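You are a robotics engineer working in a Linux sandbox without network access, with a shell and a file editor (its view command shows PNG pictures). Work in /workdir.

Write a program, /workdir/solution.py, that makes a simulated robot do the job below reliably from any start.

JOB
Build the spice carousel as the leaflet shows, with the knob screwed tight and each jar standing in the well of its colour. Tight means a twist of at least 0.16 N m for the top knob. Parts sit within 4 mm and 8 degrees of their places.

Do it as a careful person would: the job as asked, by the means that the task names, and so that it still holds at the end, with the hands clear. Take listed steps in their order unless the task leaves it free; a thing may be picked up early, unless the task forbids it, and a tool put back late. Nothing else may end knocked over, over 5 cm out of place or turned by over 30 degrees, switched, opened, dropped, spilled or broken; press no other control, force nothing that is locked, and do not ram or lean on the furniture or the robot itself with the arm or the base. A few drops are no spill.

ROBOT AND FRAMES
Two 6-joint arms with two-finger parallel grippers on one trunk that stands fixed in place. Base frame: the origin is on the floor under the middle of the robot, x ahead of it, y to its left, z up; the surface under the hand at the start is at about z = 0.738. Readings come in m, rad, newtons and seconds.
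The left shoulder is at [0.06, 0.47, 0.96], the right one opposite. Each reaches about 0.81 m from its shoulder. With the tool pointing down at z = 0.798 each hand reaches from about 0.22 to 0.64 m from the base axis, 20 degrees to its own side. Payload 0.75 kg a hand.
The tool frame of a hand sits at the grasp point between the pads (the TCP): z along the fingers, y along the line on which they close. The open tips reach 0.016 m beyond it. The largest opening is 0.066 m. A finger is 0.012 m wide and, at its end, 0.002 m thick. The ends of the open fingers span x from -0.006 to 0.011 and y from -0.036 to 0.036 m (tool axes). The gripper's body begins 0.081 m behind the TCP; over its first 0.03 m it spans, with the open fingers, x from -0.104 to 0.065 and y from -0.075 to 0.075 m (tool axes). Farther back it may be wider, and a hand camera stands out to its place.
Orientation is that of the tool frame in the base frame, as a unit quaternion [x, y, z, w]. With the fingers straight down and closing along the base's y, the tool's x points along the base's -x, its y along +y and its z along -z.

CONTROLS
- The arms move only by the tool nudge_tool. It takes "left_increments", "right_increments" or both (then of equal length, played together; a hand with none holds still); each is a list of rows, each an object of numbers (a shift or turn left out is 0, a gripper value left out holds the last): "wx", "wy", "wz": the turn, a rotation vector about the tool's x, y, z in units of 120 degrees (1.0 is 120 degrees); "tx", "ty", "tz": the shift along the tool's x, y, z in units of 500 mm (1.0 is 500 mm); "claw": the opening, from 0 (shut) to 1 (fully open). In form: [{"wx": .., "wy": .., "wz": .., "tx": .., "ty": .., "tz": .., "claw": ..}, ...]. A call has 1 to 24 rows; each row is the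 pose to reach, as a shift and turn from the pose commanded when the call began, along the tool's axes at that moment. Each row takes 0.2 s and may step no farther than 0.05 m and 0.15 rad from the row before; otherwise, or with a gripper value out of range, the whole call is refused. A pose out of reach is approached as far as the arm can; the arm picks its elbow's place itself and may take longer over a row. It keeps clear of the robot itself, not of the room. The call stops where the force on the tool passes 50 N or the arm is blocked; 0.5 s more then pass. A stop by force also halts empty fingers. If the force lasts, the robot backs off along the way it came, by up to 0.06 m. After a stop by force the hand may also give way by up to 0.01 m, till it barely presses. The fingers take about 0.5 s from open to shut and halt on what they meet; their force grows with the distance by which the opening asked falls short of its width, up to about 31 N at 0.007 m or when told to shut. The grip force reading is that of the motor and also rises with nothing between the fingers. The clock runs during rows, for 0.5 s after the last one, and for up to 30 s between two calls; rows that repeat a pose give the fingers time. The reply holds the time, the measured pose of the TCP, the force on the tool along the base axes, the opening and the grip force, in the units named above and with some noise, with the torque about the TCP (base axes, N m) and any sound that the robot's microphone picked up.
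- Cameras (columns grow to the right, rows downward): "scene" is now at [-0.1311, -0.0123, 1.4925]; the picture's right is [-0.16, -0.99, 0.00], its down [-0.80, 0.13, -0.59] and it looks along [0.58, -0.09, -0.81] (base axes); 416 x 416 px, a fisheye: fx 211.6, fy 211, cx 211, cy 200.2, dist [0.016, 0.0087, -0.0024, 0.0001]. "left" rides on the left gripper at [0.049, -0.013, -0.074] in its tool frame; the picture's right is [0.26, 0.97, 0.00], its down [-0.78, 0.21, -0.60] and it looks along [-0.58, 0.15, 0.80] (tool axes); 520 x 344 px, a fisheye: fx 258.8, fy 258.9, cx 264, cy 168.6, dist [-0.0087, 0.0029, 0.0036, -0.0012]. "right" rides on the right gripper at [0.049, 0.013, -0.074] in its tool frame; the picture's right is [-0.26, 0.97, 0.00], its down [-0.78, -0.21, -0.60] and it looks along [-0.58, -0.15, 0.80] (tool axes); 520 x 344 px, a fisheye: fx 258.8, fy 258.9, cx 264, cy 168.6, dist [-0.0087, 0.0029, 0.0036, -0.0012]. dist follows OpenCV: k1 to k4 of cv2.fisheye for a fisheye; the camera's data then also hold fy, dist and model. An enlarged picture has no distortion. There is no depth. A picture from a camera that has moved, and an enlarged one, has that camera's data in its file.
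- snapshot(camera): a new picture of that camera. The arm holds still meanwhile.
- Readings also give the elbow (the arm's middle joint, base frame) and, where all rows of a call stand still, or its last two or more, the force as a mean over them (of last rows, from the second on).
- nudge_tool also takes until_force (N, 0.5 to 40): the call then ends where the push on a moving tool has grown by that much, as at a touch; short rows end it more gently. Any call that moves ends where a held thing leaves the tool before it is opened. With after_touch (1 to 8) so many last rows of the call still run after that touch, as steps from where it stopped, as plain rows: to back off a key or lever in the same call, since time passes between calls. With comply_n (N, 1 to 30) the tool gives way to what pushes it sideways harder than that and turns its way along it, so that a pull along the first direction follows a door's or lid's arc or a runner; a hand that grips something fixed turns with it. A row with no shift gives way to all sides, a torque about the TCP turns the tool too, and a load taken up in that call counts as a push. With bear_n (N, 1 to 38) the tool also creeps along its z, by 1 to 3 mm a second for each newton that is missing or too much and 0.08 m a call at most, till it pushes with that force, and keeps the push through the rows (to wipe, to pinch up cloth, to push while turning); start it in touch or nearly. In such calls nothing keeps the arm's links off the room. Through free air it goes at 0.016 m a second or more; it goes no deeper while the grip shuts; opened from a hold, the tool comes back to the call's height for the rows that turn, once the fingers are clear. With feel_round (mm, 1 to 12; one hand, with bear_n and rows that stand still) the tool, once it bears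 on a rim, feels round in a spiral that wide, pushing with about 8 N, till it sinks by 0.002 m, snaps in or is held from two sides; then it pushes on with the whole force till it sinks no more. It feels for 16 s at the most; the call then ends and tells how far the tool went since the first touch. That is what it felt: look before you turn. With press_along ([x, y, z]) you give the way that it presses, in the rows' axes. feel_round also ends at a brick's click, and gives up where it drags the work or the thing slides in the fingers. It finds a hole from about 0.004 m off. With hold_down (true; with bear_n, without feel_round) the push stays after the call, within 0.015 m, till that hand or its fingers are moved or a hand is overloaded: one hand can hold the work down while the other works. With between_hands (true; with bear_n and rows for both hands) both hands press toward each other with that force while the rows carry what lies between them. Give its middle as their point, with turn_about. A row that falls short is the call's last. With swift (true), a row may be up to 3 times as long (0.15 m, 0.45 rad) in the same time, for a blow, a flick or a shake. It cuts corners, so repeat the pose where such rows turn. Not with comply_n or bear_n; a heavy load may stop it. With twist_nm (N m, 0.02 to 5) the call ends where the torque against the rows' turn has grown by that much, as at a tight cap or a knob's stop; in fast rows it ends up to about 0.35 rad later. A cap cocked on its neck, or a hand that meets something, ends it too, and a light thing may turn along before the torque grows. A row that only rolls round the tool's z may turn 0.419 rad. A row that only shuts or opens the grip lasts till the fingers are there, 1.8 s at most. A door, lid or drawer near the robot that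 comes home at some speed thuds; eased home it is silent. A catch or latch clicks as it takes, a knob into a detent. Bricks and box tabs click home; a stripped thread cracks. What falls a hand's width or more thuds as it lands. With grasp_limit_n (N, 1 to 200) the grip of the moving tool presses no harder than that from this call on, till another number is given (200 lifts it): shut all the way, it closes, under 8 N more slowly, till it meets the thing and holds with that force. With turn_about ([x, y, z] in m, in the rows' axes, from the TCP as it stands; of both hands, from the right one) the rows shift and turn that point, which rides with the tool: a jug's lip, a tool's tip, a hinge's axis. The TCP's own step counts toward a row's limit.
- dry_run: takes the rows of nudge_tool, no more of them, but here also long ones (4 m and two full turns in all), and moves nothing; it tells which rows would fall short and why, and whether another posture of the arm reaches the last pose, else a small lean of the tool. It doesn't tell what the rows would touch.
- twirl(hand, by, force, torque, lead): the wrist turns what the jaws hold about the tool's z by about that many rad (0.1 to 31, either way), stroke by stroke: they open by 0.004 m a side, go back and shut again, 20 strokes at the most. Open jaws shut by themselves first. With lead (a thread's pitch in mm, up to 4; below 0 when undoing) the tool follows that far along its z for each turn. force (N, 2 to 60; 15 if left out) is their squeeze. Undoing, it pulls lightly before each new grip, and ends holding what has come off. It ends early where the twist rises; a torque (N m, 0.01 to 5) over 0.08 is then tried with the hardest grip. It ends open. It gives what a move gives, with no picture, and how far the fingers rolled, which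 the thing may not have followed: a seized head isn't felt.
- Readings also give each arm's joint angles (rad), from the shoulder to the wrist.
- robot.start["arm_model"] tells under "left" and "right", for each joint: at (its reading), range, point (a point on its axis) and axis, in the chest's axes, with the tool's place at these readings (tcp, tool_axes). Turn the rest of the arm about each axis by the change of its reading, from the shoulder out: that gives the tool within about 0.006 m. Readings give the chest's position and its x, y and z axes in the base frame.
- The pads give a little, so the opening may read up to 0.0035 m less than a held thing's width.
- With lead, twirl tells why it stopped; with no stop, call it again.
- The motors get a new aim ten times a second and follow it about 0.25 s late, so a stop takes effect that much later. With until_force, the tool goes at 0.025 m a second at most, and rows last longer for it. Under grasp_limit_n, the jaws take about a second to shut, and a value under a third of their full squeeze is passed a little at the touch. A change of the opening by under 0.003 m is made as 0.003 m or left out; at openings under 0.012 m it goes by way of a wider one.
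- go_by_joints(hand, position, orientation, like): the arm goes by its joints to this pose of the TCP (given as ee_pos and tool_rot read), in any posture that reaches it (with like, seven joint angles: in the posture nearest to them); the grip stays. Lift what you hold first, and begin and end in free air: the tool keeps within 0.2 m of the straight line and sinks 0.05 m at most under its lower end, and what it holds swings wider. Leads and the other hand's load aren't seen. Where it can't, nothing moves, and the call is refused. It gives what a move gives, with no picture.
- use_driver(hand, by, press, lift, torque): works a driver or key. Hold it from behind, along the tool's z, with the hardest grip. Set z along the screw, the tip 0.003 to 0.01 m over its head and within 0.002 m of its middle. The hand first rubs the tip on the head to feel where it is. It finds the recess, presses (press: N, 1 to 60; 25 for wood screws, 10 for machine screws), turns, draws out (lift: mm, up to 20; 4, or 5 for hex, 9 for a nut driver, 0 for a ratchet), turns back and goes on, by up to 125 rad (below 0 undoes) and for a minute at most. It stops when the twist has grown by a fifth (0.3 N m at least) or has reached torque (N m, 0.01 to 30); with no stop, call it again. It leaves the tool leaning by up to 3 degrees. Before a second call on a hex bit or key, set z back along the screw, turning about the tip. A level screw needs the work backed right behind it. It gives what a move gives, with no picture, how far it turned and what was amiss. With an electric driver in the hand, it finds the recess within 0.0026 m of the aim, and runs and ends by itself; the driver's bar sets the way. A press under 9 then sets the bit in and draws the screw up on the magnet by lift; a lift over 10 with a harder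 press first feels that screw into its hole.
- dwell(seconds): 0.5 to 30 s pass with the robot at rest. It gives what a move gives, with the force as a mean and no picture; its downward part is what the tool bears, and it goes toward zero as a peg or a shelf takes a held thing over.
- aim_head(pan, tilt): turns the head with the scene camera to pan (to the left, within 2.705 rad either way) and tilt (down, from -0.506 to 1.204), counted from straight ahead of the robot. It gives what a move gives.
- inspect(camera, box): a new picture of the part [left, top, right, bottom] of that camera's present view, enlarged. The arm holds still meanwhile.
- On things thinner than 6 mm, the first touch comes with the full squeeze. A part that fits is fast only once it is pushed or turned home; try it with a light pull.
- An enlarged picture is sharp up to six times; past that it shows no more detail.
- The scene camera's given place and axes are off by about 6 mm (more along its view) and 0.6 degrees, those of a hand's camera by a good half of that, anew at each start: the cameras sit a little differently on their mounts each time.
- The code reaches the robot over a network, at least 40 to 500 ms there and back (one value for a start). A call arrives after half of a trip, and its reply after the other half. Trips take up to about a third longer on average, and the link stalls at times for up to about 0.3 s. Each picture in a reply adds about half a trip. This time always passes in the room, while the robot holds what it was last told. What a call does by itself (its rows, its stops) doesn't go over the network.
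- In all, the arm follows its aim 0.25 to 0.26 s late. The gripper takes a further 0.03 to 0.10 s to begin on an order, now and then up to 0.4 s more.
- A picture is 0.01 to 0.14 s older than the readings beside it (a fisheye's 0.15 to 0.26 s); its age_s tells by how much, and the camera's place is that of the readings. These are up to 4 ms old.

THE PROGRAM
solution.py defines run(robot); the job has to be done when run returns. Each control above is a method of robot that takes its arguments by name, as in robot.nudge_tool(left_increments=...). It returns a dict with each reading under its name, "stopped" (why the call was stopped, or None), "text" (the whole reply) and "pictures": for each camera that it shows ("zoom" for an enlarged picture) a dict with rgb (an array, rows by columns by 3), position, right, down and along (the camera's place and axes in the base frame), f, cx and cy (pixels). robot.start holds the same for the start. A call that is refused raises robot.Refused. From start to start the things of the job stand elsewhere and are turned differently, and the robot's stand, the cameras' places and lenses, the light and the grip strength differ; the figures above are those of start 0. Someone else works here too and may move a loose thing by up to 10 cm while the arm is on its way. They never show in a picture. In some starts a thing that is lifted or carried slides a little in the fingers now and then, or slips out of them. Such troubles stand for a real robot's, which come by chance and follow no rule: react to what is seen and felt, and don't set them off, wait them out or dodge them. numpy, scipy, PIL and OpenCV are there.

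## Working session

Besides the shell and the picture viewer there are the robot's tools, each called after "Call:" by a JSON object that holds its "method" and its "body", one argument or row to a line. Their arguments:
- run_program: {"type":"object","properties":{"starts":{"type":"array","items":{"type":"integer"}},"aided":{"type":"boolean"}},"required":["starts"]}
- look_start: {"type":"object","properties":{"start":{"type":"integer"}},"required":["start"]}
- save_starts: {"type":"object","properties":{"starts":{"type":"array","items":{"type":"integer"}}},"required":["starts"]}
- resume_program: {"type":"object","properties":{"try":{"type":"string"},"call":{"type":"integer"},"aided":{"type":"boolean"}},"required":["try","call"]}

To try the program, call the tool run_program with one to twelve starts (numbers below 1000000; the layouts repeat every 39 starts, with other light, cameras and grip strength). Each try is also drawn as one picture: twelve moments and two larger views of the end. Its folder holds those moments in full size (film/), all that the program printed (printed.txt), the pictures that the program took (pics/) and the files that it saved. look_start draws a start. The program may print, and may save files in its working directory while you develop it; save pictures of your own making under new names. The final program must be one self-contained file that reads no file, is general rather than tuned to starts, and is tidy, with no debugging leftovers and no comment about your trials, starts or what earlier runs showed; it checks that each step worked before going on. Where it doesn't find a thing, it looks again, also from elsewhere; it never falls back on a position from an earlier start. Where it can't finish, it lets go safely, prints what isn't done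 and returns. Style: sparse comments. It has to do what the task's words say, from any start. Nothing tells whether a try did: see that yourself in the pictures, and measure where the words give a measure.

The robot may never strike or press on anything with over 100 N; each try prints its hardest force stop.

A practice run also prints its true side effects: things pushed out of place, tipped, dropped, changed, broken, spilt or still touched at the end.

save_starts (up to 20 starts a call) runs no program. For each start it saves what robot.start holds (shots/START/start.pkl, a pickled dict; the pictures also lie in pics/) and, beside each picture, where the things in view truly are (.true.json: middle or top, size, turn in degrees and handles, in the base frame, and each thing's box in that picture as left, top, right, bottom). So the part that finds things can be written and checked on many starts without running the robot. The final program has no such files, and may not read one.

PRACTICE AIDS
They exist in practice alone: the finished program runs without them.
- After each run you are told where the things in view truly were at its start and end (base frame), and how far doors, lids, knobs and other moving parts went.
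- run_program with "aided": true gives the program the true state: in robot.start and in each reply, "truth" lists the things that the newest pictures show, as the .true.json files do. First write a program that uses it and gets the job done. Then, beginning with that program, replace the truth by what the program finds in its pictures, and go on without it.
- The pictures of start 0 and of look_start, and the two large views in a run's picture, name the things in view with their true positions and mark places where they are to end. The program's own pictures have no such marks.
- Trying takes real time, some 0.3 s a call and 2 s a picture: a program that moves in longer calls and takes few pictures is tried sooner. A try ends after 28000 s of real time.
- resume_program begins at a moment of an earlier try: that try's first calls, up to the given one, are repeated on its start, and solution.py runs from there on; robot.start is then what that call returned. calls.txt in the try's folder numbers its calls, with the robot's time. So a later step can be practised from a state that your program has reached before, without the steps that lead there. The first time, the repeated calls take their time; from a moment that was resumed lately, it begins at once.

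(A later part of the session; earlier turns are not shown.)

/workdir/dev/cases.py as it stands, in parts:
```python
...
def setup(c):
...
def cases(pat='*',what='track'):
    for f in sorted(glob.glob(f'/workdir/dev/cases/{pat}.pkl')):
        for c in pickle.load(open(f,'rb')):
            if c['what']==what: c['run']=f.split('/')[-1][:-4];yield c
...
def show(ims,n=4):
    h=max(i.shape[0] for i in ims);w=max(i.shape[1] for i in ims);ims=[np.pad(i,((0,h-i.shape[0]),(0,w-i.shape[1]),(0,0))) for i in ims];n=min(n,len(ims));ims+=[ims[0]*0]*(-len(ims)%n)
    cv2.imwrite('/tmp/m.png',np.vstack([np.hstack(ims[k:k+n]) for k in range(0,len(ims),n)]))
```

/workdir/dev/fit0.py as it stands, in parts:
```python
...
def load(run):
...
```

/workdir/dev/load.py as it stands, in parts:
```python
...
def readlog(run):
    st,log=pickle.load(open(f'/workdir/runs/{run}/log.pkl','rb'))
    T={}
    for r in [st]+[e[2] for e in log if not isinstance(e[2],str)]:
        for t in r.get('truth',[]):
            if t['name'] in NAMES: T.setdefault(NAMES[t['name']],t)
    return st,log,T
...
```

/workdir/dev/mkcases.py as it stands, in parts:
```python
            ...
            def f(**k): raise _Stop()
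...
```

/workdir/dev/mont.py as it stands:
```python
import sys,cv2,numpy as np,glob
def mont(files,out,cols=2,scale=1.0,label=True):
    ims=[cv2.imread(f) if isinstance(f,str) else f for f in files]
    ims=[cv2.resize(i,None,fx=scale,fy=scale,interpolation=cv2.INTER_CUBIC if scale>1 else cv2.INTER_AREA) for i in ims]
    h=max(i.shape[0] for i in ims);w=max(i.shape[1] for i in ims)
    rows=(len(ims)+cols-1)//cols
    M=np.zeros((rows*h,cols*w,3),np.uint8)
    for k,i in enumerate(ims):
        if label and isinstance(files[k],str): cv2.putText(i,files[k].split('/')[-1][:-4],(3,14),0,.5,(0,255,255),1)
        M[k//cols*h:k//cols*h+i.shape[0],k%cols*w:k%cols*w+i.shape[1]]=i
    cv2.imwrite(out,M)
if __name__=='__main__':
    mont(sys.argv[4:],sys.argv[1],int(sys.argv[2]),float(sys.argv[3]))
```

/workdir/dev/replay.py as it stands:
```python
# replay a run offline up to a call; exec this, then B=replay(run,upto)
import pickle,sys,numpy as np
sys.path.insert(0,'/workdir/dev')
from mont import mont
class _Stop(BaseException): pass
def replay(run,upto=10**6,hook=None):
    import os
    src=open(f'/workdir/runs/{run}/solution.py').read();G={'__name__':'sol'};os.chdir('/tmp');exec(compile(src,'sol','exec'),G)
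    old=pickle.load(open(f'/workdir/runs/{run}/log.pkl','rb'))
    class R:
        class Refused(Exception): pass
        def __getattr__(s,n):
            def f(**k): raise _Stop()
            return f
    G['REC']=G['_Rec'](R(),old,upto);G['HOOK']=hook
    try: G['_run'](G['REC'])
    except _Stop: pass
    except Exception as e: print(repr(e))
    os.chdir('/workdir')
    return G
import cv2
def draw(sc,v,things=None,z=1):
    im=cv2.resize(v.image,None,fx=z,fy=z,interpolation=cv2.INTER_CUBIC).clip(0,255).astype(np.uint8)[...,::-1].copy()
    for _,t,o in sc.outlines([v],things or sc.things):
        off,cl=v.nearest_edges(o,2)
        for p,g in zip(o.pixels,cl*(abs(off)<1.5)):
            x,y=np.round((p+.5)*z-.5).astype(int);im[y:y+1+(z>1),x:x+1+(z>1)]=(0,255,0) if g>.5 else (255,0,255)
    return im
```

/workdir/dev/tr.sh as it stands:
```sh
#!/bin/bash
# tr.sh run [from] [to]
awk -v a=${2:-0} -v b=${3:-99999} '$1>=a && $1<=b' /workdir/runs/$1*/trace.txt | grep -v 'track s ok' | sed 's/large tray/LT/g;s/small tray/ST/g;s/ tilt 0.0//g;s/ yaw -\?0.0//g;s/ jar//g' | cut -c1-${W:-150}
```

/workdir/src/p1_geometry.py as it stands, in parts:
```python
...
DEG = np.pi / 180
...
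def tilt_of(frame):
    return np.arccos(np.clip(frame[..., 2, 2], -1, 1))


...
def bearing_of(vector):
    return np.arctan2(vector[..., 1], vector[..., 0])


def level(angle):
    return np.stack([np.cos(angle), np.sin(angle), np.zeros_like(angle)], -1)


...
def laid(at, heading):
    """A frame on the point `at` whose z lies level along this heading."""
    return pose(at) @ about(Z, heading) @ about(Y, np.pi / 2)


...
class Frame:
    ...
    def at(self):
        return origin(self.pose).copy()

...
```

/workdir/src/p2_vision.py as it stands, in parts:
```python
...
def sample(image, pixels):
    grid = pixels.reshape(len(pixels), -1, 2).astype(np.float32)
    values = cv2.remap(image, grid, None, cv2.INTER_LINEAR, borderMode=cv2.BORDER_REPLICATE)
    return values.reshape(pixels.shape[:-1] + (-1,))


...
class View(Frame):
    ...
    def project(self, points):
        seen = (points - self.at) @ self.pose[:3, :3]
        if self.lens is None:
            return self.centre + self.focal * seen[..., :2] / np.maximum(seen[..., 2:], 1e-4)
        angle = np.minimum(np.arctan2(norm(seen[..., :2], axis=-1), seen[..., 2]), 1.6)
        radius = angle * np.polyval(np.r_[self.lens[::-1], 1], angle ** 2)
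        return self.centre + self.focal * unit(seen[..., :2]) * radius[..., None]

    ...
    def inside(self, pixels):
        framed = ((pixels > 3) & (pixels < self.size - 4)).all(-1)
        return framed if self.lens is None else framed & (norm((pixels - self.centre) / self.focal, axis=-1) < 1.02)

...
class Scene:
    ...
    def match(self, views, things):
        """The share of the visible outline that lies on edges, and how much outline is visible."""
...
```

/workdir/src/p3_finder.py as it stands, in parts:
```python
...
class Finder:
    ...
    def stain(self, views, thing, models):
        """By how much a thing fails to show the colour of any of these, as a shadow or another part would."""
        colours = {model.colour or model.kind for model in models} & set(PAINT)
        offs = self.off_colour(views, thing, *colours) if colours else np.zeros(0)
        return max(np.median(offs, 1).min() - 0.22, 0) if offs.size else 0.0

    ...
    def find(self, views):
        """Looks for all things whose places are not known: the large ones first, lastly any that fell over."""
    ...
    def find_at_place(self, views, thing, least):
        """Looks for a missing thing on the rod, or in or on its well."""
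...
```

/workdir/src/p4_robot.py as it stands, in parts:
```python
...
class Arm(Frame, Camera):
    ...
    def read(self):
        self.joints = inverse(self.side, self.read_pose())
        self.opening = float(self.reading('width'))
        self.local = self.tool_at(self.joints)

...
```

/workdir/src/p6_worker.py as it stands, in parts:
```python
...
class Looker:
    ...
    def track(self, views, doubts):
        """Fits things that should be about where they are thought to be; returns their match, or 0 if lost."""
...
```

Call:
{"method": "run_program", "body": {
  "starts": [2,8,10,11,12,13,14,15],
  "aided": true
}}

```text
start 2: the program ran to its end; ended at 1971 s after 1215 calls; force stops 0; side effects: none; picture: runs/038_start2/film.png
truly, at the start (base frame, m): carousel foot middle [0.469, 0.103, 0.843], turned -172.0 degrees; wooden column middle [0.547, -0.007, 0.77], turned 61.0 degrees; paprika jar middle [0.302, 0.534, 0.772], turned -24.0 degrees; turmeric jar middle [0.372, -0.164, 0.772], turned -35.0 degrees; oregano jar middle [0.422, 0.504, 0.772], turned 111.0 degrees; cumin jar middle [0.377, -0.305, 0.772], turned -155.0 degrees; ginger jar middle [0.327, -0.025, 0.772], turned -3.0 degrees; large carousel tray middle [0.572, 0.463, 0.756], turned 170.0 degrees; cayenne jar middle [0.478, -0.116, 0.772], turned 26.0 degrees; sumac jar middle [0.353, 0.246, 0.772], turned 169.0 degrees; cloves jar middle [0.333, 0.112, 0.772], turned 83.0 degrees; nutmeg jar middle [0.509, 0.334, 0.772], turned 99.0 degrees; small carousel tray middle [0.624, -0.224, 0.777], turned 0.0 degrees; top knob middle [0.483, -0.046, 0.75], turned 39.0 degrees; leaflet middle [0.77, 0.097, 0.873], turned -85.0 degrees
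truly, at the end (base frame, m): carousel foot middle [0.366, -0.047, 0.843], turned 164.0 degrees; paprika jar middle [0.327, -0.012, 0.805], turned -164.0 degrees; turmeric jar middle [0.322, -0.073, 0.805], turned -15.0 degrees; oregano jar middle [0.377, -0.099, 0.805], turned 100.0 degrees; cumin jar middle [0.419, -0.052, 0.805], turned -35.0 degrees; large carousel tray middle [0.366, -0.047, 0.785], turned -132.0 degrees; cayenne jar middle [0.387, -0.086, 0.896], turned 15.0 degrees; sumac jar middle [0.407, -0.026, 0.896], turned 18.0 degrees; cloves jar middle [0.344, -0.006, 0.896], turned 73.0 degrees; nutmeg jar middle [0.327, -0.067, 0.896], turned 59.0 degrees; small carousel tray middle [0.366, -0.046, 0.896], turned 28.0 degrees; top knob middle [0.366, -0.047, 0.943], turned -174.0 degrees
Looking again, since the bearing is not where it was thought to be.
The carousel is built; the knob took 0.30 N m.
calls 1215 cpu 98

start 8: the program ran to its end; ended at 7115 s after 3993 calls; force stops 0; side effects: none; picture: runs/038_start8/film.png
truly, at the start (base frame, m): carousel foot middle [0.499, 0.041, 0.849], turned -84.0 degrees; thrust bearing middle [0.539, 0.258, 0.751], turned -33.0 degrees; wooden column middle [0.636, 0.137, 0.776], turned -116.0 degrees; paprika jar middle [0.349, 0.224, 0.778], turned -170.0 degrees; turmeric jar middle [0.32, -0.192, 0.778], turned 151.0 degrees; oregano jar middle [0.458, 0.412, 0.778], turned 123.0 degrees; cumin jar middle [0.358, -0.096, 0.778], turned -22.0 degrees; ginger jar middle [0.445, -0.332, 0.778], turned 12.0 degrees; large carousel tray middle [0.627, 0.386, 0.762], turned 4.0 degrees; cayenne jar middle [0.619, 0.054, 0.778], turned -121.0 degrees; sumac jar middle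 [0.466, 0.156, 0.778], turned 74.0 degrees; cloves jar middle [0.364, 0.001, 0.778], turned -100.0 degrees; nutmeg jar middle [0.347, 0.309, 0.778], turned 177.0 degrees; small carousel tray middle [0.648, -0.277, 0.783], turned -161.0 degrees; top knob middle [0.639, -0.038, 0.756], turned -133.0 degrees
truly, at the end (base frame, m): carousel foot middle [0.306, 0.017, 0.849], turned -32.0 degrees; wooden column middle [0.636, 0.137, 0.776], turned -116.0 degrees; paprika jar middle [0.349, 0.224, 0.778], turned -170.0 degrees; turmeric jar middle [0.32, -0.192, 0.778], turned 151.0 degrees; oregano jar middle [0.458, 0.412, 0.778], turned 123.0 degrees; cumin jar middle [0.434, -0.145, 0.778], turned -32.0 degrees; ginger jar middle [0.445, -0.332, 0.778], turned 12.0 degrees; large carousel tray middle [0.306, 0.017, 0.791], turned -78.0 degrees; cayenne jar middle [0.619, 0.054, 0.778], turned -121.0 degrees; sumac jar middle [0.466, 0.156, 0.778], turned 74.0 degrees; cloves jar middle [0.543, -0.108, 0.778], turned -131.0 degrees; nutmeg jar middle [0.347, 0.309, 0.778], turned 177.0 degrees; small carousel tray middle [0.648, -0.277, 0.783], turned -161.0 degrees
Looking again, since the black jar is not where it was thought to be.
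Not done: large tray, red jar, yellow jar, green jar, blue jar, white jar, column, small tray, knob, orange jar, purple jar, black jar, pink jar.
calls 3993 cpu 427

start 10: the program ran to its end; ended at 1570 s after 1091 calls; force stops 0; side effects: none; picture: runs/038_start10/film.png
truly, at the start (base frame, m): carousel foot middle [0.491, 0.042, 0.844], turned 64.0 degrees; thrust bearing middle [0.521, -0.095, 0.742], turned 3.0 degrees; wooden column middle [0.323, 0.089, 0.768], turned 142.0 degrees; paprika jar middle [0.312, 0.195, 0.771], turned -170.0 degrees; turmeric jar middle [0.272, -0.334, 0.771], turned 48.0 degrees; oregano jar middle [0.47, 0.248, 0.771], turned -105.0 degrees; cumin jar middle [0.286, -0.025, 0.771], turned -112.0 degrees; ginger jar middle [0.425, -0.155, 0.771], turned -104.0 degrees; large carousel tray middle [0.688, 0.275, 0.754], turned 21.0 degrees; cayenne jar middle [0.601, -0.134, 0.771], turned -97.0 degrees; sumac jar middle [0.382, 0.197, 0.771], turned 55.0 degrees; cloves jar middle [0.661, 0.029, 0.771], turned 8.0 degrees; nutmeg jar middle [0.403, 0.301, 0.771], turned -74.0 degrees; small carousel tray middle [0.42, -0.36, 0.776], turned 92.0 degrees; top knob middle [0.388, -0.072, 0.747], turned 109.0 degrees
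truly, at the end (base frame, m): carousel foot middle [0.327, -0.034, 0.844], turned 63.0 degrees; wooden column middle [0.327, -0.034, 0.831], turned -168.0 degrees; paprika jar middle [0.29, -0.075, 0.805], turned -113.0 degrees; turmeric jar middle [0.356, -0.082, 0.805], turned 15.0 degrees; oregano jar middle [0.381, -0.023, 0.805], turned 175.0 degrees; ginger jar middle [0.277, -0.012, 0.805], turned -114.0 degrees; large carousel tray middle [0.327, -0.034, 0.784], turned -42.0 degrees; cayenne jar middle [0.364, -0.006, 0.9], turned -89.0 degrees; sumac jar middle [0.299, 0.004, 0.9], turned 34.0 degrees; cloves jar middle [0.29, -0.063, 0.9], turned 49.0 degrees; nutmeg jar middle [0.355, -0.072, 0.9], turned -35.0 degrees; small carousel tray middle [0.327, -0.034, 0.9], turned 127.0 degrees; top knob middle [0.327, -0.034, 0.95], turned -152.0 degrees
Looking again, since the left arm finds no free way.
The carousel is built; the knob took 0.30 N m.
calls 1091 cpu 134

start 11: the program ran to its end; ended at 1863 s after 1064 calls; force stops 0; side effects: none; picture: runs/038_start11/film.png
truly, at the start (base frame, m): carousel foot middle [0.611, -0.049, 0.852], turned 174.0 degrees; thrust bearing middle [0.36, 0.169, 0.748], turned -110.0 degrees; wooden column middle [0.691, 0.13, 0.774], turned 96.0 degrees; paprika jar middle [0.593, 0.202, 0.777], turned -171.0 degrees; turmeric jar middle [0.367, -0.078, 0.777], turned -170.0 degrees; oregano jar middle [0.4, 0.317, 0.777], turned 109.0 degrees; cumin jar middle [0.461, 0.029, 0.777], turned -159.0 degrees; ginger jar middle [0.375, -0.39, 0.777], turned 144.0 degrees; large carousel tray middle [0.621, 0.364, 0.76], turned -155.0 degrees; cayenne jar middle [0.499, -0.167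, 0.777], turned 8.0 degrees; sumac jar middle [0.536, 0.121, 0.777], turned -69.0 degrees; cloves jar middle [0.343, 0.039, 0.777], turned -111.0 degrees; nutmeg jar middle [0.396, 0.431, 0.777], turned 135.0 degrees; small carousel tray middle [0.605, -0.362, 0.782], turned -36.0 degrees; top knob middle [0.502, -0.063, 0.753], turned -117.0 degrees
truly, at the end (base frame, m): carousel foot middle [0.403, -0.089, 0.852], turned 178.0 degrees; turmeric jar middle [0.376, -0.041, 0.812], turned 130.0 degrees; oregano jar middle [0.349, -0.101, 0.812], turned 50.0 degrees; cumin jar middle [0.398, -0.143, 0.812], turned -140.0 degrees; ginger jar middle [0.455, -0.11, 0.812], turned -90.0 degrees; large carousel tray middle [0.403, -0.089, 0.79], turned 139.0 degrees; cayenne jar middle [0.405, -0.137, 0.908], turned -40.0 degrees; sumac jar middle [0.451, -0.089, 0.908], turned 2.0 degrees; cloves jar middle [0.403, -0.041, 0.908], turned -88.0 degrees; nutmeg jar middle [0.356, -0.091, 0.908], turned 35.0 degrees; small carousel tray middle [0.404, -0.089, 0.908], turned 1.0 degrees; top knob middle [0.403, -0.089, 0.959], turned -55.0 degrees
The carousel is built; the knob took 0.27 N m.
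calls 1064 cpu 80

start 12: the program ran to its end; ended at 1776 s after 1063 calls; force stops 0; side effects: none; picture: runs/038_start12/film.png
truly, at the start (base frame, m): carousel foot middle [0.482, 0.054, 0.853], turned 168.0 degrees; thrust bearing middle [0.323, 0.051, 0.742], turned -31.0 degrees; wooden column middle [0.616, 0.079, 0.77], turned -51.0 degrees; paprika jar middle [0.502, 0.508, 0.773], turned 60.0 degrees; turmeric jar middle [0.452, -0.086, 0.773], turned -67.0 degrees; oregano jar middle [0.378, 0.377, 0.773], turned 6.0 degrees; cumin jar middle [0.394, -0.375, 0.773], turned -47.0 degrees; ginger jar middle [0.359, -0.259, 0.773], turned 179.0 degrees; large carousel tray middle [0.516, 0.281, 0.755], turned -89.0 degrees; cayenne jar middle [0.527, -0.093, 0.773], turned 24.0 degrees; sumac jar middle [0.478, -0.167, 0.773], turned -8.0 degrees; cloves jar middle [0.312, -0.029, 0.773], turned -167.0 degrees; nutmeg jar middle [0.364, 0.218, 0.773], turned 59.0 degrees; small carousel tray middle [0.535, -0.344, 0.778], turned -83.0 degrees; top knob middle [0.302, 0.145, 0.747], turned -167.0 degrees
truly, at the end (base frame, m): carousel foot middle [0.362, 0.047, 0.853], turned -173.0 degrees; wooden column middle [0.362, 0.047, 0.839], turned -72.0 degrees; paprika jar middle [0.307, 0.071, 0.811], turned -14.0 degrees; turmeric jar middle [0.321, 0.004, 0.811], turned -12.0 degrees; oregano jar middle [0.391, -0.007, 0.811], turned -10.0 degrees; cumin jar middle [0.421, 0.058, 0.811], turned -58.0 degrees; large carousel tray middle [0.362, 0.046, 0.787], turned -116.0 degrees; cayenne jar middle [0.362, -0.004, 0.914], turned 44.0 degrees; sumac jar middle [0.414, 0.044, 0.914], turned 2.0 degrees; cloves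 jar middle [0.363, 0.098, 0.914], turned -137.0 degrees; nutmeg jar middle [0.311, 0.048, 0.914], turned 89.0 degrees; small carousel tray middle [0.362, 0.046, 0.914], turned -1.0 degrees; top knob middle [0.362, 0.047, 0.968], turned -151.0 degrees
The carousel is built; the knob took 0.28 N m.
calls 1063 cpu 125

start 13: the program ran to its end; ended at 1399 s after 984 calls; force stops 0; side effects: none; picture: runs/038_start13/film.png
truly, at the start (base frame, m): carousel foot middle [0.438, -0.109, 0.843], turned -85.0 degrees; thrust bearing middle [0.308, -0.003, 0.746], turned 33.0 degrees; wooden column middle [0.607, -0.175, 0.77], turned -110.0 degrees; paprika jar middle [0.422, 0.089, 0.773], turned 55.0 degrees; turmeric jar middle [0.324, -0.472, 0.773], turned 70.0 degrees; oregano jar middle [0.442, 0.268, 0.773], turned -100.0 degrees; cumin jar middle [0.632, -0.072, 0.773], turned -87.0 degrees; ginger jar middle [0.437, -0.253, 0.773], turned -145.0 degrees; large carousel tray middle [0.601, 0.272, 0.757], turned 93.0 degrees; cayenne jar middle [0.548, 0.003, 0.773], turned -3.0 degrees; sumac jar middle [0.458, 0.342, 0.773], turned 141.0 degrees; cloves jar middle [0.402, 0.164, 0.773], turned -117.0 degrees; nutmeg jar middle [0.585, 0.121, 0.773], turned 116.0 degrees; small carousel tray middle [0.488, -0.435, 0.778], turned -132.0 degrees; top knob middle [0.273, -0.358, 0.751], turned 10.0 degrees
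truly, at the end (base frame, m): carousel foot middle [0.354, -0.036, 0.843], turned -74.0 degrees; paprika jar middle [0.4, -0.059, 0.806], turned 98.0 degrees; oregano jar middle [0.331, 0.011, 0.806], turned -138.0 degrees; cumin jar middle [0.303, -0.043, 0.806], turned -102.0 degrees; ginger jar middle [0.346, -0.086, 0.806], turned -103.0 degrees; large carousel tray middle [0.354, -0.036, 0.785], turned 63.0 degrees; cayenne jar middle [0.31, -0.051, 0.895], turned 28.0 degrees; sumac jar middle [0.37, 0.362, 0.761], turned 82.0 degrees; cloves jar middle [0.402, 0.164, 0.773], turned -117.0 degrees; nutmeg jar middle [0.585, 0.121, 0.773], turned 116.0 degrees; small carousel tray middle [0.353, -0.036, 0.895], turned -72.0 degrees; top knob middle [0.354, -0.036, 0.942], turned 70.0 degrees
Looking again, since the right arm stopped: stopped in row 3 (right hand): the arm was blocked; the commanded pose is now the measured one.
Looking again, since the left arm stopped: stopped in row 6 (left hand): the held thing left the tool; the commanded pose is now the measured one.
Looking again, since there is no way to move the purple jar.
Looking again, since there is no way to move the purple jar.
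Looking again, since there is no way to move the purple jar.
Looking again, since there is no way to move the purple jar.
[('build', 1896), ('_rec2', 2003)] RuntimeError('trouble')
calls 984 cpu 142

start 14: the program ran to its end; ended at 1469 s after 1050 calls; force stops 1, the hardest at 50 N; side effects: none; picture: runs/038_start14/film.png
truly, at the start (base frame, m): carousel foot middle [0.488, 0.046, 0.855], turned -85.0 degrees; thrust bearing middle [0.302, 0.08, 0.751], turned 66.0 degrees; wooden column middle [0.644, 0.202, 0.777], turned 134.0 degrees; paprika jar middle [0.571, 0.263, 0.78], turned 89.0 degrees; turmeric jar middle [0.294, -0.226, 0.78], turned 106.0 degrees; oregano jar middle [0.384, 0.172, 0.78], turned -123.0 degrees; cumin jar middle [0.31, -0.09, 0.78], turned 163.0 degrees; ginger jar middle [0.374, -0.008, 0.78], turned -65.0 degrees; large carousel tray middle [0.594, 0.42, 0.763], turned 162.0 degrees; cayenne jar middle [0.512, -0.095, 0.78], turned -151.0 degrees; sumac jar middle [0.412, 0.443, 0.78], turned 102.0 degrees; cloves jar middle [0.617, 0.064, 0.78], turned -3.0 degrees; nutmeg jar middle [0.484, 0.258, 0.78], turned -5.0 degrees; small carousel tray middle [0.536, -0.308, 0.785], turned -134.0 degrees; top knob middle [0.57, 0.187, 0.756], turned 63.0 degrees
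truly, at the end (base frame, m): carousel foot middle [0.347, 0.041, 0.855], turned -91.0 degrees; wooden column middle [0.347, 0.041, 0.841], turned 103.0 degrees; paprika jar middle [0.402, 0.048, 0.815], turned -12.0 degrees; turmeric jar middle [0.357, 0.096, 0.815], turned 77.0 degrees; oregano jar middle [0.299, 0.068, 0.815], turned -55.0 degrees; cumin jar middle [0.308, 0.002, 0.815], turned -167.0 degrees; ginger jar middle [0.372, -0.01, 0.815], turned -36.0 degrees; large carousel tray middle [0.347, 0.041, 0.793], turned 98.0 degrees; cayenne jar middle [0.307, 0.069, 0.912], turned 180.0 degrees; sumac jar middle [0.32, 0.0, 0.912], turned 0.0 degrees; cloves jar middle [0.387, 0.013, 0.912], turned 5.0 degrees; nutmeg jar middle [0.375, 0.081, 0.912], turned -86.0 degrees; small carousel tray middle [0.347, 0.041, 0.912], turned -125.0 degrees; top knob middle [0.347, 0.041, 0.962], turned 128.0 degrees
Looking again, since the left arm stopped: stopped in row 1 (left hand): the force on the tool passed its limit at 50 N (the readings are from after the stop); the commanded pose is now the measured one.
Looking again, since the right arm stopped: stopped in row 1 (right hand): the arm was blocked; the commanded pose is now the measured one.
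The carousel is built; the knob took 0.28 N m.
calls 1050 cpu 85

start 15: the program ran to its end; ended at 1374 s after 892 calls; force stops 0; side effects: none; picture: runs/038_start15/film.png
truly, at the start (base frame, m): carousel foot middle [0.476, -0.049, 0.848], turned -87.0 degrees; thrust bearing middle [0.518, 0.087, 0.741], turned -107.0 degrees; wooden column middle [0.614, -0.027, 0.768], turned 45.0 degrees; paprika jar middle [0.283, 0.382, 0.771], turned -24.0 degrees; turmeric jar middle [0.361, -0.326, 0.771], turned -91.0 degrees; oregano jar middle [0.431, 0.299, 0.771], turned 132.0 degrees; cumin jar middle [0.566, -0.203, 0.771], turned 130.0 degrees; ginger jar middle [0.405, -0.17, 0.771], turned 156.0 degrees; large carousel tray middle [0.658, 0.27, 0.753], turned -9.0 degrees; cayenne jar middle [0.316, -0.165, 0.771], turned 92.0 degrees; sumac jar middle [0.337, 0.028, 0.771], turned 25.0 degrees; cloves jar middle [0.424, 0.184, 0.771], turned -23.0 degrees; nutmeg jar middle [0.294, 0.237, 0.771], turned -20.0 degrees; small carousel tray middle [0.518, -0.439, 0.776], turned -171.0 degrees; top knob middle [0.339, -0.1, 0.746], turned -116.0 degrees
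truly, at the end (base frame, m): carousel foot middle [0.349, -0.039, 0.848], turned -86.0 degrees; paprika jar middle [0.298, -0.067, 0.807], turned -97.0 degrees; turmeric jar middle [0.359, -0.096, 0.807], turned -133.0 degrees; oregano jar middle [0.407, -0.047, 0.807], turned -21.0 degrees; cumin jar middle [0.377, 0.013, 0.807], turned 129.0 degrees; ginger jar middle [0.308, 0.002, 0.807], turned 44.0 degrees; large carousel tray middle [0.35, -0.039, 0.784], turned -62.0 degrees; cayenne jar middle [0.303, -0.021, 0.907], turned 52.0 degrees; sumac jar middle [0.332, -0.086, 0.907], turned -6.0 degrees; cloves jar middle [0.397, -0.057, 0.907], turned -53.0 degrees; nutmeg jar middle [0.368, 0.008, 0.907], turned -89.0 degrees; small carousel tray middle [0.35, -0.039, 0.907], turned -111.0 degrees; top knob middle [0.349, -0.039, 0.96], turned -12.0 degrees
The carousel is built; the knob took 0.27 N m.
calls 892 cpu 84
```

```bash
cd /workdir; n=$(grep -m1 'insert large' runs/038_start8/trace.txt | cut -d' ' -f1); W=170 dev/tr.sh 038_start8 $((n-12)) $((n+75)) | grep -v 'review' | awk 'NR<24 || NR%3==0 || /track|bring/' | head -60
```

```text
367   track l ok m 0.77 sh 0.7 ; LT [-1. -0.9 -1.8] yaw -0.1 h -1.8 |T [-5.3 4.6 -5.1] 0
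368   settle 1 [1. 0.5 1.2]
370   track l ok m 0.78 sh 0.7 ; LT [-0.1 0.4 -0.4] h -0.4 |T [-5.4 4.9 -3.7] 0
374   settle 4 [-0.7 0.9 3.]
375   settle 1 [-0.1 0.2 0.6]
376   shut 0.0256 33.1
379  track l ok m 0.83 sh 0.5 ; LT [-0.1 -0.1 -0.2] yaw -0.2 tilt 0.4 h 22.4 |T [-5.4 5.8 -3.9] 0
379  insert LT left lean 49 at [0.37, -0.023, 0.771] cost 1.4
385   track l ok m 0.85 sh 0.5 ; LT [0. -0.1 0.4] yaw 0.2 tilt 0.4 h 218.8 |T [-0.7 2.5 -0.5] 1
385   track l LOST m 0.00 sh 0.0 ; foot [0. 0. 0.] h -0.0 |T [-1.9 4.6 -3.8] 0
391   settle 3 [0.3 -0.1 0.1]
392   slide [0.8 0.5 0.3] F [1. -2.1 3.3] h 196.7 |T [-1.4 1.9 -0.6] 1
392  work_down left LT
393   slide [-0.4 1. -3.1] F [1.4 -3.6 3.] h 181.8 |T [-1. 1.8 -0.5] 0
394   slide [-0.2 1.2 -1.3] F [0.5 -2.6 2.6] h 165.1 |T [-1.3 1.6 -1.2] 0
395   slide [-0.1 1.5 -1.] F [1.4 -2.1 2.8] h 148.2 |T [-1.3 1.3 -1.1] 0
396   slide [0.2 1.5 -1.] F [0.8 -2.8 1.7] h 131.2 |T [-1.6 1.3 -1.1] 0
397   slide [0.4 1.9 -1.6] F [-0.1 -2.4 2.2] h 114.8 |T [-1.9 0.9 -0.5] 0
398   slide [0.5 1.8 -1.7] F [0.2 -4.4 2.3] h 98.5 |T [-1.9 1.1 -0.8] 0
399   slide [1. 2.1 -0.9] F [0.6 -2.6 2.5] h 81.4 |T [-2.4 0.8 -0.9] 0
400   slide [0.9 2.1 -1.] F [0.6 -3.6 2.] h 64.4 |T [-3.3 0.7 -0.9] 0
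401   slide [0.8 3. -0.3] F [-3.3 5.7 3.1] h 46.7 |T [-3.2 0.9 -1.6] 0
402   slide [0.8 2.7 -2.2] F [-3.8 9.5 5.4] h 31.0 |T [-3.2 0.2 -1.3] 0
404   track l ok m 0.80 sh 0.5 ; LT [-0.2 -0. -0.1] yaw -0.1 tilt 0.3 h 30.9 |T [-3.4 0.1 -1.4] 0
407   track l ok m 0.80 sh 0.5 ; LT [-0.1 0.1 0.] tilt 0.3 h 30.8 |T [-3.4 0.7 -1.5] 0
408   slide [2. 2.1 0.1] F [-1.8 6.6 7.8] 4.0 h 30.7 |T [-3.4 0.7 -1.6] 0
410   track l ok m 0.79 sh 0.5 ; LT [0.2 -0.1 -0.] tilt 0.3 h 30.7 |T [-3.3 0.6 -1.6] 0
417  track l+s ok m 0.62 sh 1.2 ; foot [0.4 -0.6 0.] h -0.0 |T [-3.6 -0.4 -3.8] 0 ; LT [0.4 -0.6 1.] yaw 0.7 h 31.9 |T [-3.6 -0.4 -0.4] 0
417 bring LT
425   track l ok m 0.69 sh 1.0 ; foot [0.1 0. -0.6] h -0.6 |T [-3.5 -0.4 -4.5] 0 ; LT [0.1 0. -0.6] yaw -0.1 h 31.3 |T [-3.5 -0.4 -1.] 0
426   settle 1 [0. 0.6 -0.4]
428   track l ok m 0.72 sh 0.9 ; foot [0.1 0.5 -0.3] h -0.3 |T [-3.4 0. -4.2] 0 ; LT [0.1 0.5 -0.3] h 31.6 |T [-3.4 0. -0.7] 0
430   settle 1 [0.9 0.2 0.4]
432   slide [0. 0.1 -5.4] F [-7.9 16.4 11.1] h 31.8 |T [-3.4 0.9 -0.5] 0
436   track l ok m 0.81 sh 0.5 ; LT [-0.3 -0.3 -0.] yaw -1.1 tilt 0.4 h 31.2 |T [-4.1 0.3 -1.1] 0
443  track l+s ok m 0.60 sh 1.2 ; foot [0.3 -0.9 0.] h -0.0 |T [-3.3 -0.2 -3.8] 0 ; LT [0.3 -0.9 0.1] yaw 0.3 h 32.5 |T [-3.3 -0.2 0.2] 0
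443 bring LT
443  grip LT left lean 49 at [0.369, -0.028, 0.775] cost 1.4
451   track l ok m 0.67 sh 1.0 ; foot [-0.1 -0.1 -1.4] h -1.4 |T [-3.5 -0.2 -5.2] 0 ; LT [-0.1 -0.1 -1.4] h 31.2 |T [-3.5 -0.2 -1.1] 0
454   track l ok m 0.69 sh 0.9 ; foot [0.2 0.6 -0.2] h -0.2 |T [-3.2 0.4 -4.] 0 ; LT [0.2 0.6 -0.2] yaw 0.1 h 32.3 |T [-3.2 0.4 0.1] 0
```

```bash
cd /workdir && ls -l --time-style=+%H:%M runs/038_*/{solution.py,trace.txt} | awk '{print $6,$7}' | paste - - ; for n in $(grep 'TROUBLE' runs/038_start14/trace.txt | cut -d' ' -f1); do W=170 dev/tr.sh 038_start14 $((n-12)) $((n+5)) | tail -12; echo; done;  for n in $(grep -m2 'TROUBLE' runs/038_start13/trace.txt | cut -d' ' -f1); do W=170 dev/tr.sh 038_start13 $((n-12)) $((n+16)) | grep -v review| tail -14; echo; done
```

```text
09:45 runs/038_start10/solution.py	10:19 runs/038_start10/trace.txt
09:45 runs/038_start11/solution.py	10:27 runs/038_start11/trace.txt
09:44 runs/038_start12/solution.py	10:21 runs/038_start12/trace.txt
09:45 runs/038_start13/solution.py	10:17 runs/038_start13/trace.txt
09:44 runs/038_start14/solution.py	10:16 runs/038_start14/trace.txt
09:44 runs/038_start15/solution.py	10:14 runs/038_start15/trace.txt
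09:44 runs/038_start2/solution.py	10:29 runs/038_start2/trace.txt
09:45 runs/038_start8/solution.py	14:19 runs/038_start8/trace.txt
230  TROUBLE the left arm stopped: stopped in row 1 (left hand): the force on the tool passed its limit at 50 N (the readings are from after the stop); the commanded pose
230 recover
234  survey

279  TROUBLE the right arm stopped: stopped in row 1 (right hand): the arm was blocked; the commanded pose is now the measured one
279 recover
283  survey

172   track r ok m 0.85 sh 0.7 ; foot [-0.2 0.1 0.] h 0.0 |T [3.8 0.5 -2.7] 0
173   settle 1 [0.4 -0.3 -1.3]
174   settle 1 [0.5 -1.9 -1.3]
175   shut 0.009 32.9
184  TROUBLE the right arm stopped: stopped in row 3 (right hand): the arm was blocked; the commanded pose is now the measured one
184 recover
188  survey
199 place_foot
199  grip foot left lean 49 at [0.438, -0.105, 0.739] cost 0.8

940   shut 0.0378 33.0
943  track l ok m 0.86 sh 0.9 ; purple [-1. 0.7 0.5] tilt 0.8 h 24.6 |T [4.9 0.9 -1.9] 0
943  insert purple left lean 27 at [0.371, -0.079, 0.862] cost 1.2
944   SOUND heard: thud
944   TROUBLE the left arm stopped: stopped in row 6 (left hand): the held thing left the tool; the commanded pose is now the measured one
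944 recover
947  slide [2. -1.2 3.9] F [1.4 -0.3 -4.6]
947  survey
957   FOUND purple [0.36 -0.08 0.86] |T [-22.2 -439.4 125.3] 90
957 bring purple
957  clear_away purple
957   TROUBLE there is no way to move the purple
957 recover
957  survey
```

```bash
cd /workdir && cat > dev/haul.py <<'E'
exec(open('/workdir/dev/load.py').read())
r=sys.argv[1];st,log,T=readlog(r)
for a in sys.argv[2:]:
  a,b=map(int,a.split('-'));p0=None
  for i in range(a-1,b):
    n,k,rep=log[i]
    if n!='nudge_tool': continue
    h='left' if 'left_increments' in k else 'right';p=np.array(rep[h+'_ee_pos']);Rr=Rotation.from_quat(rep[h+'_tool_rot'])
    if p0 is None: p0=p;R0=Rr
    print(i+1,len(k[h+'_increments']),((p-p0)*1e3).round(0),((Rr*R0.inv()).as_rotvec()/DEG).round(0),'F',np.round(rep[h+'_wrist_force']),'M',np.round(rep[h+'_torque'],1),rep[h+'_width'],*[(t['centre'],t['tilt']) for t in rep.get('truth',[]) if t['name']=='carousel foot'])
E
grep -h 'grip foot\|shut 0.009' runs/038_start1[34]/trace.txt; python3 dev/haul.py 038_start13 175-184 | tr -s ' '; python3 dev/haul.py 038_start14 215-230 262-279| tr -s ' '
```

```text
162  grip foot right lean 49 at [0.442, -0.109, 0.739] cost 0.7
175   shut 0.009 32.9
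199  grip foot left lean 49 at [0.438, -0.105, 0.739] cost 0.8
217   shut 0.009 32.7
188  grip foot left lean 49 at [0.488, 0.047, 0.746] cost 0.7
204   shut 0.0094 24.1
245  grip foot right lean 49 at [0.428, 0.048, 0.746] cost 0.7
264   shut 0.0096 23.9
294  grip foot right lean 56 at [0.417, 0.043, 0.746] cost 0.9
312   shut 0.0096 23.9
175 3 [0. 0. 0.] [0. 0. 0.] F [-6. -5. 5.] M [-0.2 0.1 -0.2] 0.009 ([0.438, -0.107, 0.843], 0)
176 2 [-0. -0. 0.] [-0. 0. -0.] F [-2. -7. 4.] M [0.1 0. 0.3] 0.009 ([0.438, -0.107, 0.843], 0)
177 2 [-1. -0. 0.] [-0. 0. -1.] F [ 1. -7. 2.] M [0.1 0. 0.2] 0.009 ([0.438, -0.107, 0.843], 0)
178 2 [-1. -0. 0.] [-0. -0. -2.] F [ 3. -9. 3.] M [ 0.1 -0. 0.2] 0.009 ([0.438, -0.107, 0.843], 0)
179 2 [-1. -1. 0.] [-0. -0. -1.] F [10. 1. 2.] M [-0.2 0. -0.2] 0.009 ([0.438, -0.107, 0.843], 0)
180 2 [-1. -1. 0.] [-0. -1. -1.] F [12. 0. 2.] M [-0.3 -0.2 -0.3] 0.009 ([0.438, -0.107, 0.843], 0)
181 2 [-1. -1. 0.] [-1. -0. -1.] F [11. -8. 5.] M [-0.3 -0.3 -0.2] 0.009 ([0.438, -0.107, 0.843], 0)
182 2 [-2. -1. 0.] [-1. 0. -1.] F [15. -6. 2.] M [-0.3 -0.3 -0.2] 0.009 ([0.437, -0.107, 0.843], 0)
183 2 [-2. -1. -0.] [-0. 0. -1.] F [15. -6. 3.] M [-0.3 -0.1 -0.1] 0.009 ([0.436, -0.107, 0.843], 0)
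184 3 [-6. 3. -1.] [-0. 0. -1.] F [ 1. 4. -2.] M [-0.1 0.1 -0.3] 0.009 ([0.434, -0.105, 0.843], 0)
215 1 [0. 0. 0.] [0. 0. 0.] F [-2. 20. 12.] M [ 0.3 -0. 0.2] 0.0098 ([0.473, 0.052, 0.855], 0)
216 2 [-36. -34. -4.] [-1. 0. -5.] F [5. 0. 0.] M [0.4 0.1 0.2] 0.0098 ([0.442, 0.018, 0.855], 0)
217 5 [-37. -33. -4.] [-1. 0. -5.] F [ 8. -15. -6.] M [ 0. 0.1 -0.2] 0.0098 ([0.442, 0.018, 0.855], 0)
218 5 [-38. -26. -4.] [-1. 1. -3.] F [ 3. -16. -8.] M [-0. 0. -0.2] 0.0098 ([0.44, 0.026, 0.855], 0)
219 4 [ 4. 18. -4.] [-1. 0. 3.] F [ 3. -4. -9.] M [-0.3 0.2 -0.2] 0.0098 ([0.481, 0.07, 0.855], 0)
220 4 [-3. 11. -3.] [0. 0. 2.] F [-1. 7. -7.] M [-0. -0.1 0. ] 0.0098 ([0.474, 0.062, 0.856], 1)
221 3 [-22. -12. -2.] [-0. 0. -2.] F [-2. 4. -8.] M [0.1 0.1 0.3] 0.0096 ([0.456, 0.039, 0.858], 0)
222 2 [-14. -10. 2.] [-1. -0. -1.] F [-2. 7. -8.] M [-0.2 0.1 -0.2] 0.0096 ([0.463, 0.041, 0.862], 0)
223 2 [-19. -7. -3.] [-1. -0. -0.] F [ 5. -9. -13.] M [-0.2 0.2 -0.1] 0.0096 ([0.458, 0.045, 0.857], 0)
224 2 [-27. -4. -4.] [-0. 0. 0.] F [ 8. -12. -16.] M [-0.2 0. -0.2] 0.0098 ([0.45, 0.048, 0.855], 0)
225 1 [-32. -3. -4.] [-0. 0. 0.] F [ 9. -17. -18.] M [ 0. -0. 0.2] 0.0098 ([0.445, 0.049, 0.855], 0)
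226 1 [-32. -3. -4.] [-0. 0. -0.] F [ 8. -11. -18.] M [-0.1 -0.1 0.1] 0.0098 ([0.445, 0.049, 0.855], 0)
227 1 [-33. -5. -3.] [ 0. 1. -1.] F [ 6. -11. -20.] M [-0. 0.1 0.1] 0.0098 ([0.445, 0.046, 0.856], 1)
228 2 [-42. -10. -4.] [-0. 0. -1.] F [ 11. -24. -22.] M [-0. 0.2 0.2] 0.0098 ([0.436, 0.041, 0.855], 0)
229 2 [-44. -8. -4.] [-0. -0. -1.] F [ 19. -31. -27.] M [-0.4 -0.1 -0.2] 0.0098 ([0.433, 0.044, 0.855], 0)
230 1 [-49. -5. -5.] [-0. 0. -0.] F [-1. 3. 1.] M [-0. -0.2 0.1] 0.0098 ([0.429, 0.047, 0.855], 0)
262 1 [0. 0. 0.] [0. 0. 0.] F [-0. 2. 2.] M [ 0.1 -0.2 0.1] 0.0278 ([0.429, 0.047, 0.855], 0)
263 1 [0. 0. 0.] [0. 0. 0.] F [-1. 0. 1.] M [ 0.1 -0.2 0.1] 0.0278 ([0.429, 0.047, 0.855], 0)
264 3 [ 1. -1. -0.] [-0. -0. -0.] F [-2. 1. 4.] M [-0. 0. 0.] 0.0096 ([0.428, 0.049, 0.855], 0)
265 2 [-0. -2. -0.] [ 0. -1. -0.] F [ 7. 12. 0.] M [ 0. -0.1 -0. ] 0.0098 ([0.428, 0.048, 0.855], 0)
266 1 [-2. -5. -0.] [-0. -0. -1.] F [ 9. 14. 0.] M [ 0.5 -1. 0.3] 0.0098 ([0.426, 0.045, 0.855], 0)
267 1 [-3. -6. -0.] [-0. -0. -1.] F [10. 12. 1.] M [0.2 0. 0.2] 0.0096 ([0.426, 0.043, 0.855], 0)
268 1 [-3. -6. -0.] [-0. -0. -1.] F [11. 14. -0.] M [ 0.2 0. -0. ] 0.0098 ([0.426, 0.043, 0.855], 0)
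269 1 [-3. -6. -0.] [-0. -0. -1.] F [10. 7. 1.] M [ 0.2 -0.2 0.1] 0.0098 ([0.426, 0.043, 0.855], 0)
270 1 [-3. -6. -0.] [-0. -0. -1.] F [13. 12. -1.] M [-0. -0.2 -0.1] 0.0098 ([0.426, 0.043, 0.855], 0)
271 1 [-4. -6. -0.] [-1. -0. -1.] F [11. 6. 1.] M [ 0.1 -0.1 0. ] 0.0098 ([0.425, 0.043, 0.855], 0)
272 1 [-4. -6. -0.] [-1. -0. -1.] F [ 8. -1. 3.] M [-0.1 -0.3 -0.1] 0.0098 ([0.425, 0.043, 0.855], 0)
273 2 [-8. -8. -1.] [-0. -0. -1.] F [15. 11. 1.] M [-0.1 -0.1 -0.2] 0.0098 ([0.421, 0.042, 0.855], 0)
274 2 [-10. -8. -1.] [-0. -0. -1.] F [14. 6. 1.] M [-0. -0.2 0.1] 0.0096 ([0.42, 0.042, 0.855], 0)
275 1 [-12. -7. -1.] [-1. -0. -1.] F [13. 2. 2.] M [0.1 0. 0.1] 0.0098 ([0.417, 0.042, 0.855], 0)
276 1 [-12. -7. -1.] [-1. -0. -1.] F [14. 1. 2.] M [ 0. -0. -0.1] 0.0096 ([0.417, 0.042, 0.855], 0)
277 1 [-13. -7. -1.] [-1. -0. -1.] F [14. -0. 3.] M [-0. -0.1 -0.1] 0.0096 ([0.417, 0.042, 0.855], 0)
278 1 [-13. -7. -1.] [-1. -0. -1.] F [13. -3. 4.] M [ 0. -0. 0.1] 0.0096 ([0.417, 0.042, 0.855], 0)
279 1 [-13. -7. -1.] [-1. -0. -1.] F [-2. -5. 0.] M [ 0.2 -0.1 0.2] 0.0096 ([0.417, 0.042, 0.855], 0)
```

```bash
cd /workdir && export OMP_NUM_THREADS=1; python3 dev/mkcases.py 038_start13; cat > /tmp/a.py <<'E'
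exec(open('/workdir/dev/cases.py').read())
c=[c for c in cases('038_start13','review') if c['n']==957][0]
L,F,V,D=setup(c);sc=L.scene;f=L.finder;t=F['purple jar'];ims=[]
def shot():
    v=min(V,key=lambda v:norm(v.project(t.middle)-v.size/2));x,y=(v.project(t.middle)*3).astype(int);ims.append(np.pad(draw(sc,v,[t],3),((200,200),(200,200),(0,0)))[y:y+400,x:x+400])
for least in(.75,.56):
    t.parent=None;f.find_at_place(V,t,least);print(least,t.known,t.at,tilt_of(t.pose)/DEG,sc.match(V,[t]),f.stain(V,t,[t]))
if t.known: shot()
t.parent=None;tp=f.try_place
def tp2(v,t,p):
    m=tp(v,t,p);print(t.middle,t.lying,'%.2f'%m,f.stain(v,t,[t]));return m
f.try_place=tp2;f.find(V);print(t.known,c['truth'][t.name])
for h in np.arange(0,360,30)*DEG:
    m=tp(V,t,laid(np.r_[c['truth'][t.name]['centre'][:2],sc.table.at[2]+t.radius]+[.004,0,0]-t.height/2*level(h),h))
    if m>.5: print(h/DEG,m,f.stain(V,t,[t]));shot()
show(ims)
E
python3 /tmp/a.py
```

```text
038_start13 201
0.75 False [0.01 0.04 0.  ] 24.43940514411907 (0.0, 0.0) 0.0
0.56 True [ 0.36 -0.08  0.86] 24.649859129152606 (np.float64(0.7104407636389726), np.float64(1.4152298850574714)) 0
[0.54 0.11 0.77] False 0.64 0.01657201578163367
[0.36 0.15 0.77] False 0.27 0.02120702767936461
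[0.33 0.34 0.77] False 0.46 0
[0.48 0.11 0.77] False 0.41 0.04286969531483584
[0.53 0.11 0.76] True 0.72 0.03300633665697081
[0.38 0.36 0.76] True 0.70 0
[0.33 0.37 0.76] True 0.71 0
[0.36 0.36 0.76] True 0.54 0
[0.37 0.36 0.76] True 0.41 0
[0.35 0.16 0.76] True 0.37 0.040738434093703174
[0.35 0.16 0.76] True 0.61 0.03822134000381469
[0.36 0.38 0.76] True 0.53 0
[0.53 0.11 0.76] True 0.66 0.03377990233098235
[0.37 0.36 0.76] True 0.36 0
[0.39 0.36 0.76] True 0.57 0.08146285636771958
[0.36 0.36 0.76] True 0.69 0
False {'name': 'sumac jar', 'centre': [0.37, 0.362, 0.761], 'size': [0.039, 0.039, 0.063], 'yaw': 82.0, 'tilt': 90, 'foot_top_z': [0.735, 0.787]}
0.0 0.7038201839053615 0.06949351298458803
180.0 0.6979758644756954 0
330.0 0.5181902586506412 0.06634416942739083
```

View /tmp/m.png

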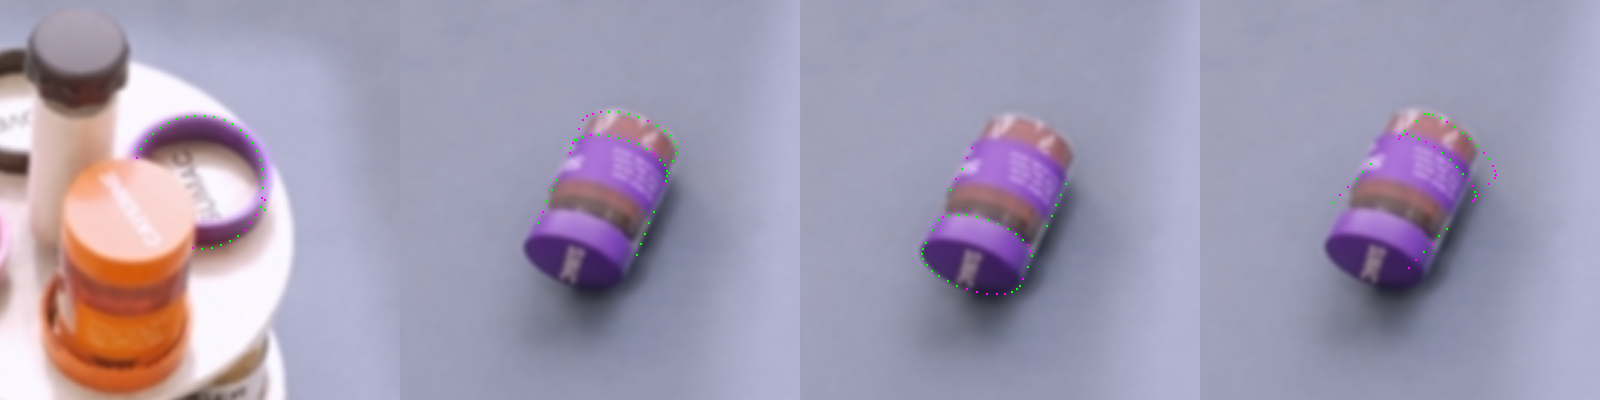

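```bash
cd /workdir && export OMP_NUM_THREADS=1; cat > /tmp/a.py <<'E'
exec(open('/workdir/dev/cases.py').read())
zs=np.arange(-4,72,.25);P=[];ims=[]
for c in cases('03[67]_start[3459]'):
    if c['by'][1]!='grip' or 'jar' not in next(iter(c['doubts'])): continue
    L,F,V,D=setup(c);t=next(iter(D));D[t][2]=.002
    if not L.track(V,D) or t.lying: continue
    v=V[0];b=bearing_of(v.at-t.at);pts=t.at+(20.8*level(b+np.linspace(-.8,.8,40))[None]+zs[:,None,None]*Z)*L.scene.mm
    if not v.inside(v.project(pts)).all() or norm((v.at-t.at)[:2])<.06: continue
    im=sample(v.image,v.project(pts));P.append(norm(np.gradient(im.mean(1),axis=0),axis=1));ims.append(im[::-1,:,::-1].astype(np.uint8))
P=np.array(P);m=np.median(P,0);print(len(P),[(zs[i],round(float(m[i]),1)) for i in range(1,len(m)-1) if m[i]>m[i-1] and m[i]>m[i+1] and m[i]>1.5]);show(ims[::2][:30],30)
E
python3 /tmp/a.py | sed 's/np.float64//g'
```

```text
76 [((1.25), 2.5), ((6.5), 2.2), ((13.5), 2.5), ((38.0), 2.6), ((55.25), 3.5), ((68.75), 7.3), ((69.25), 7.3)]
```

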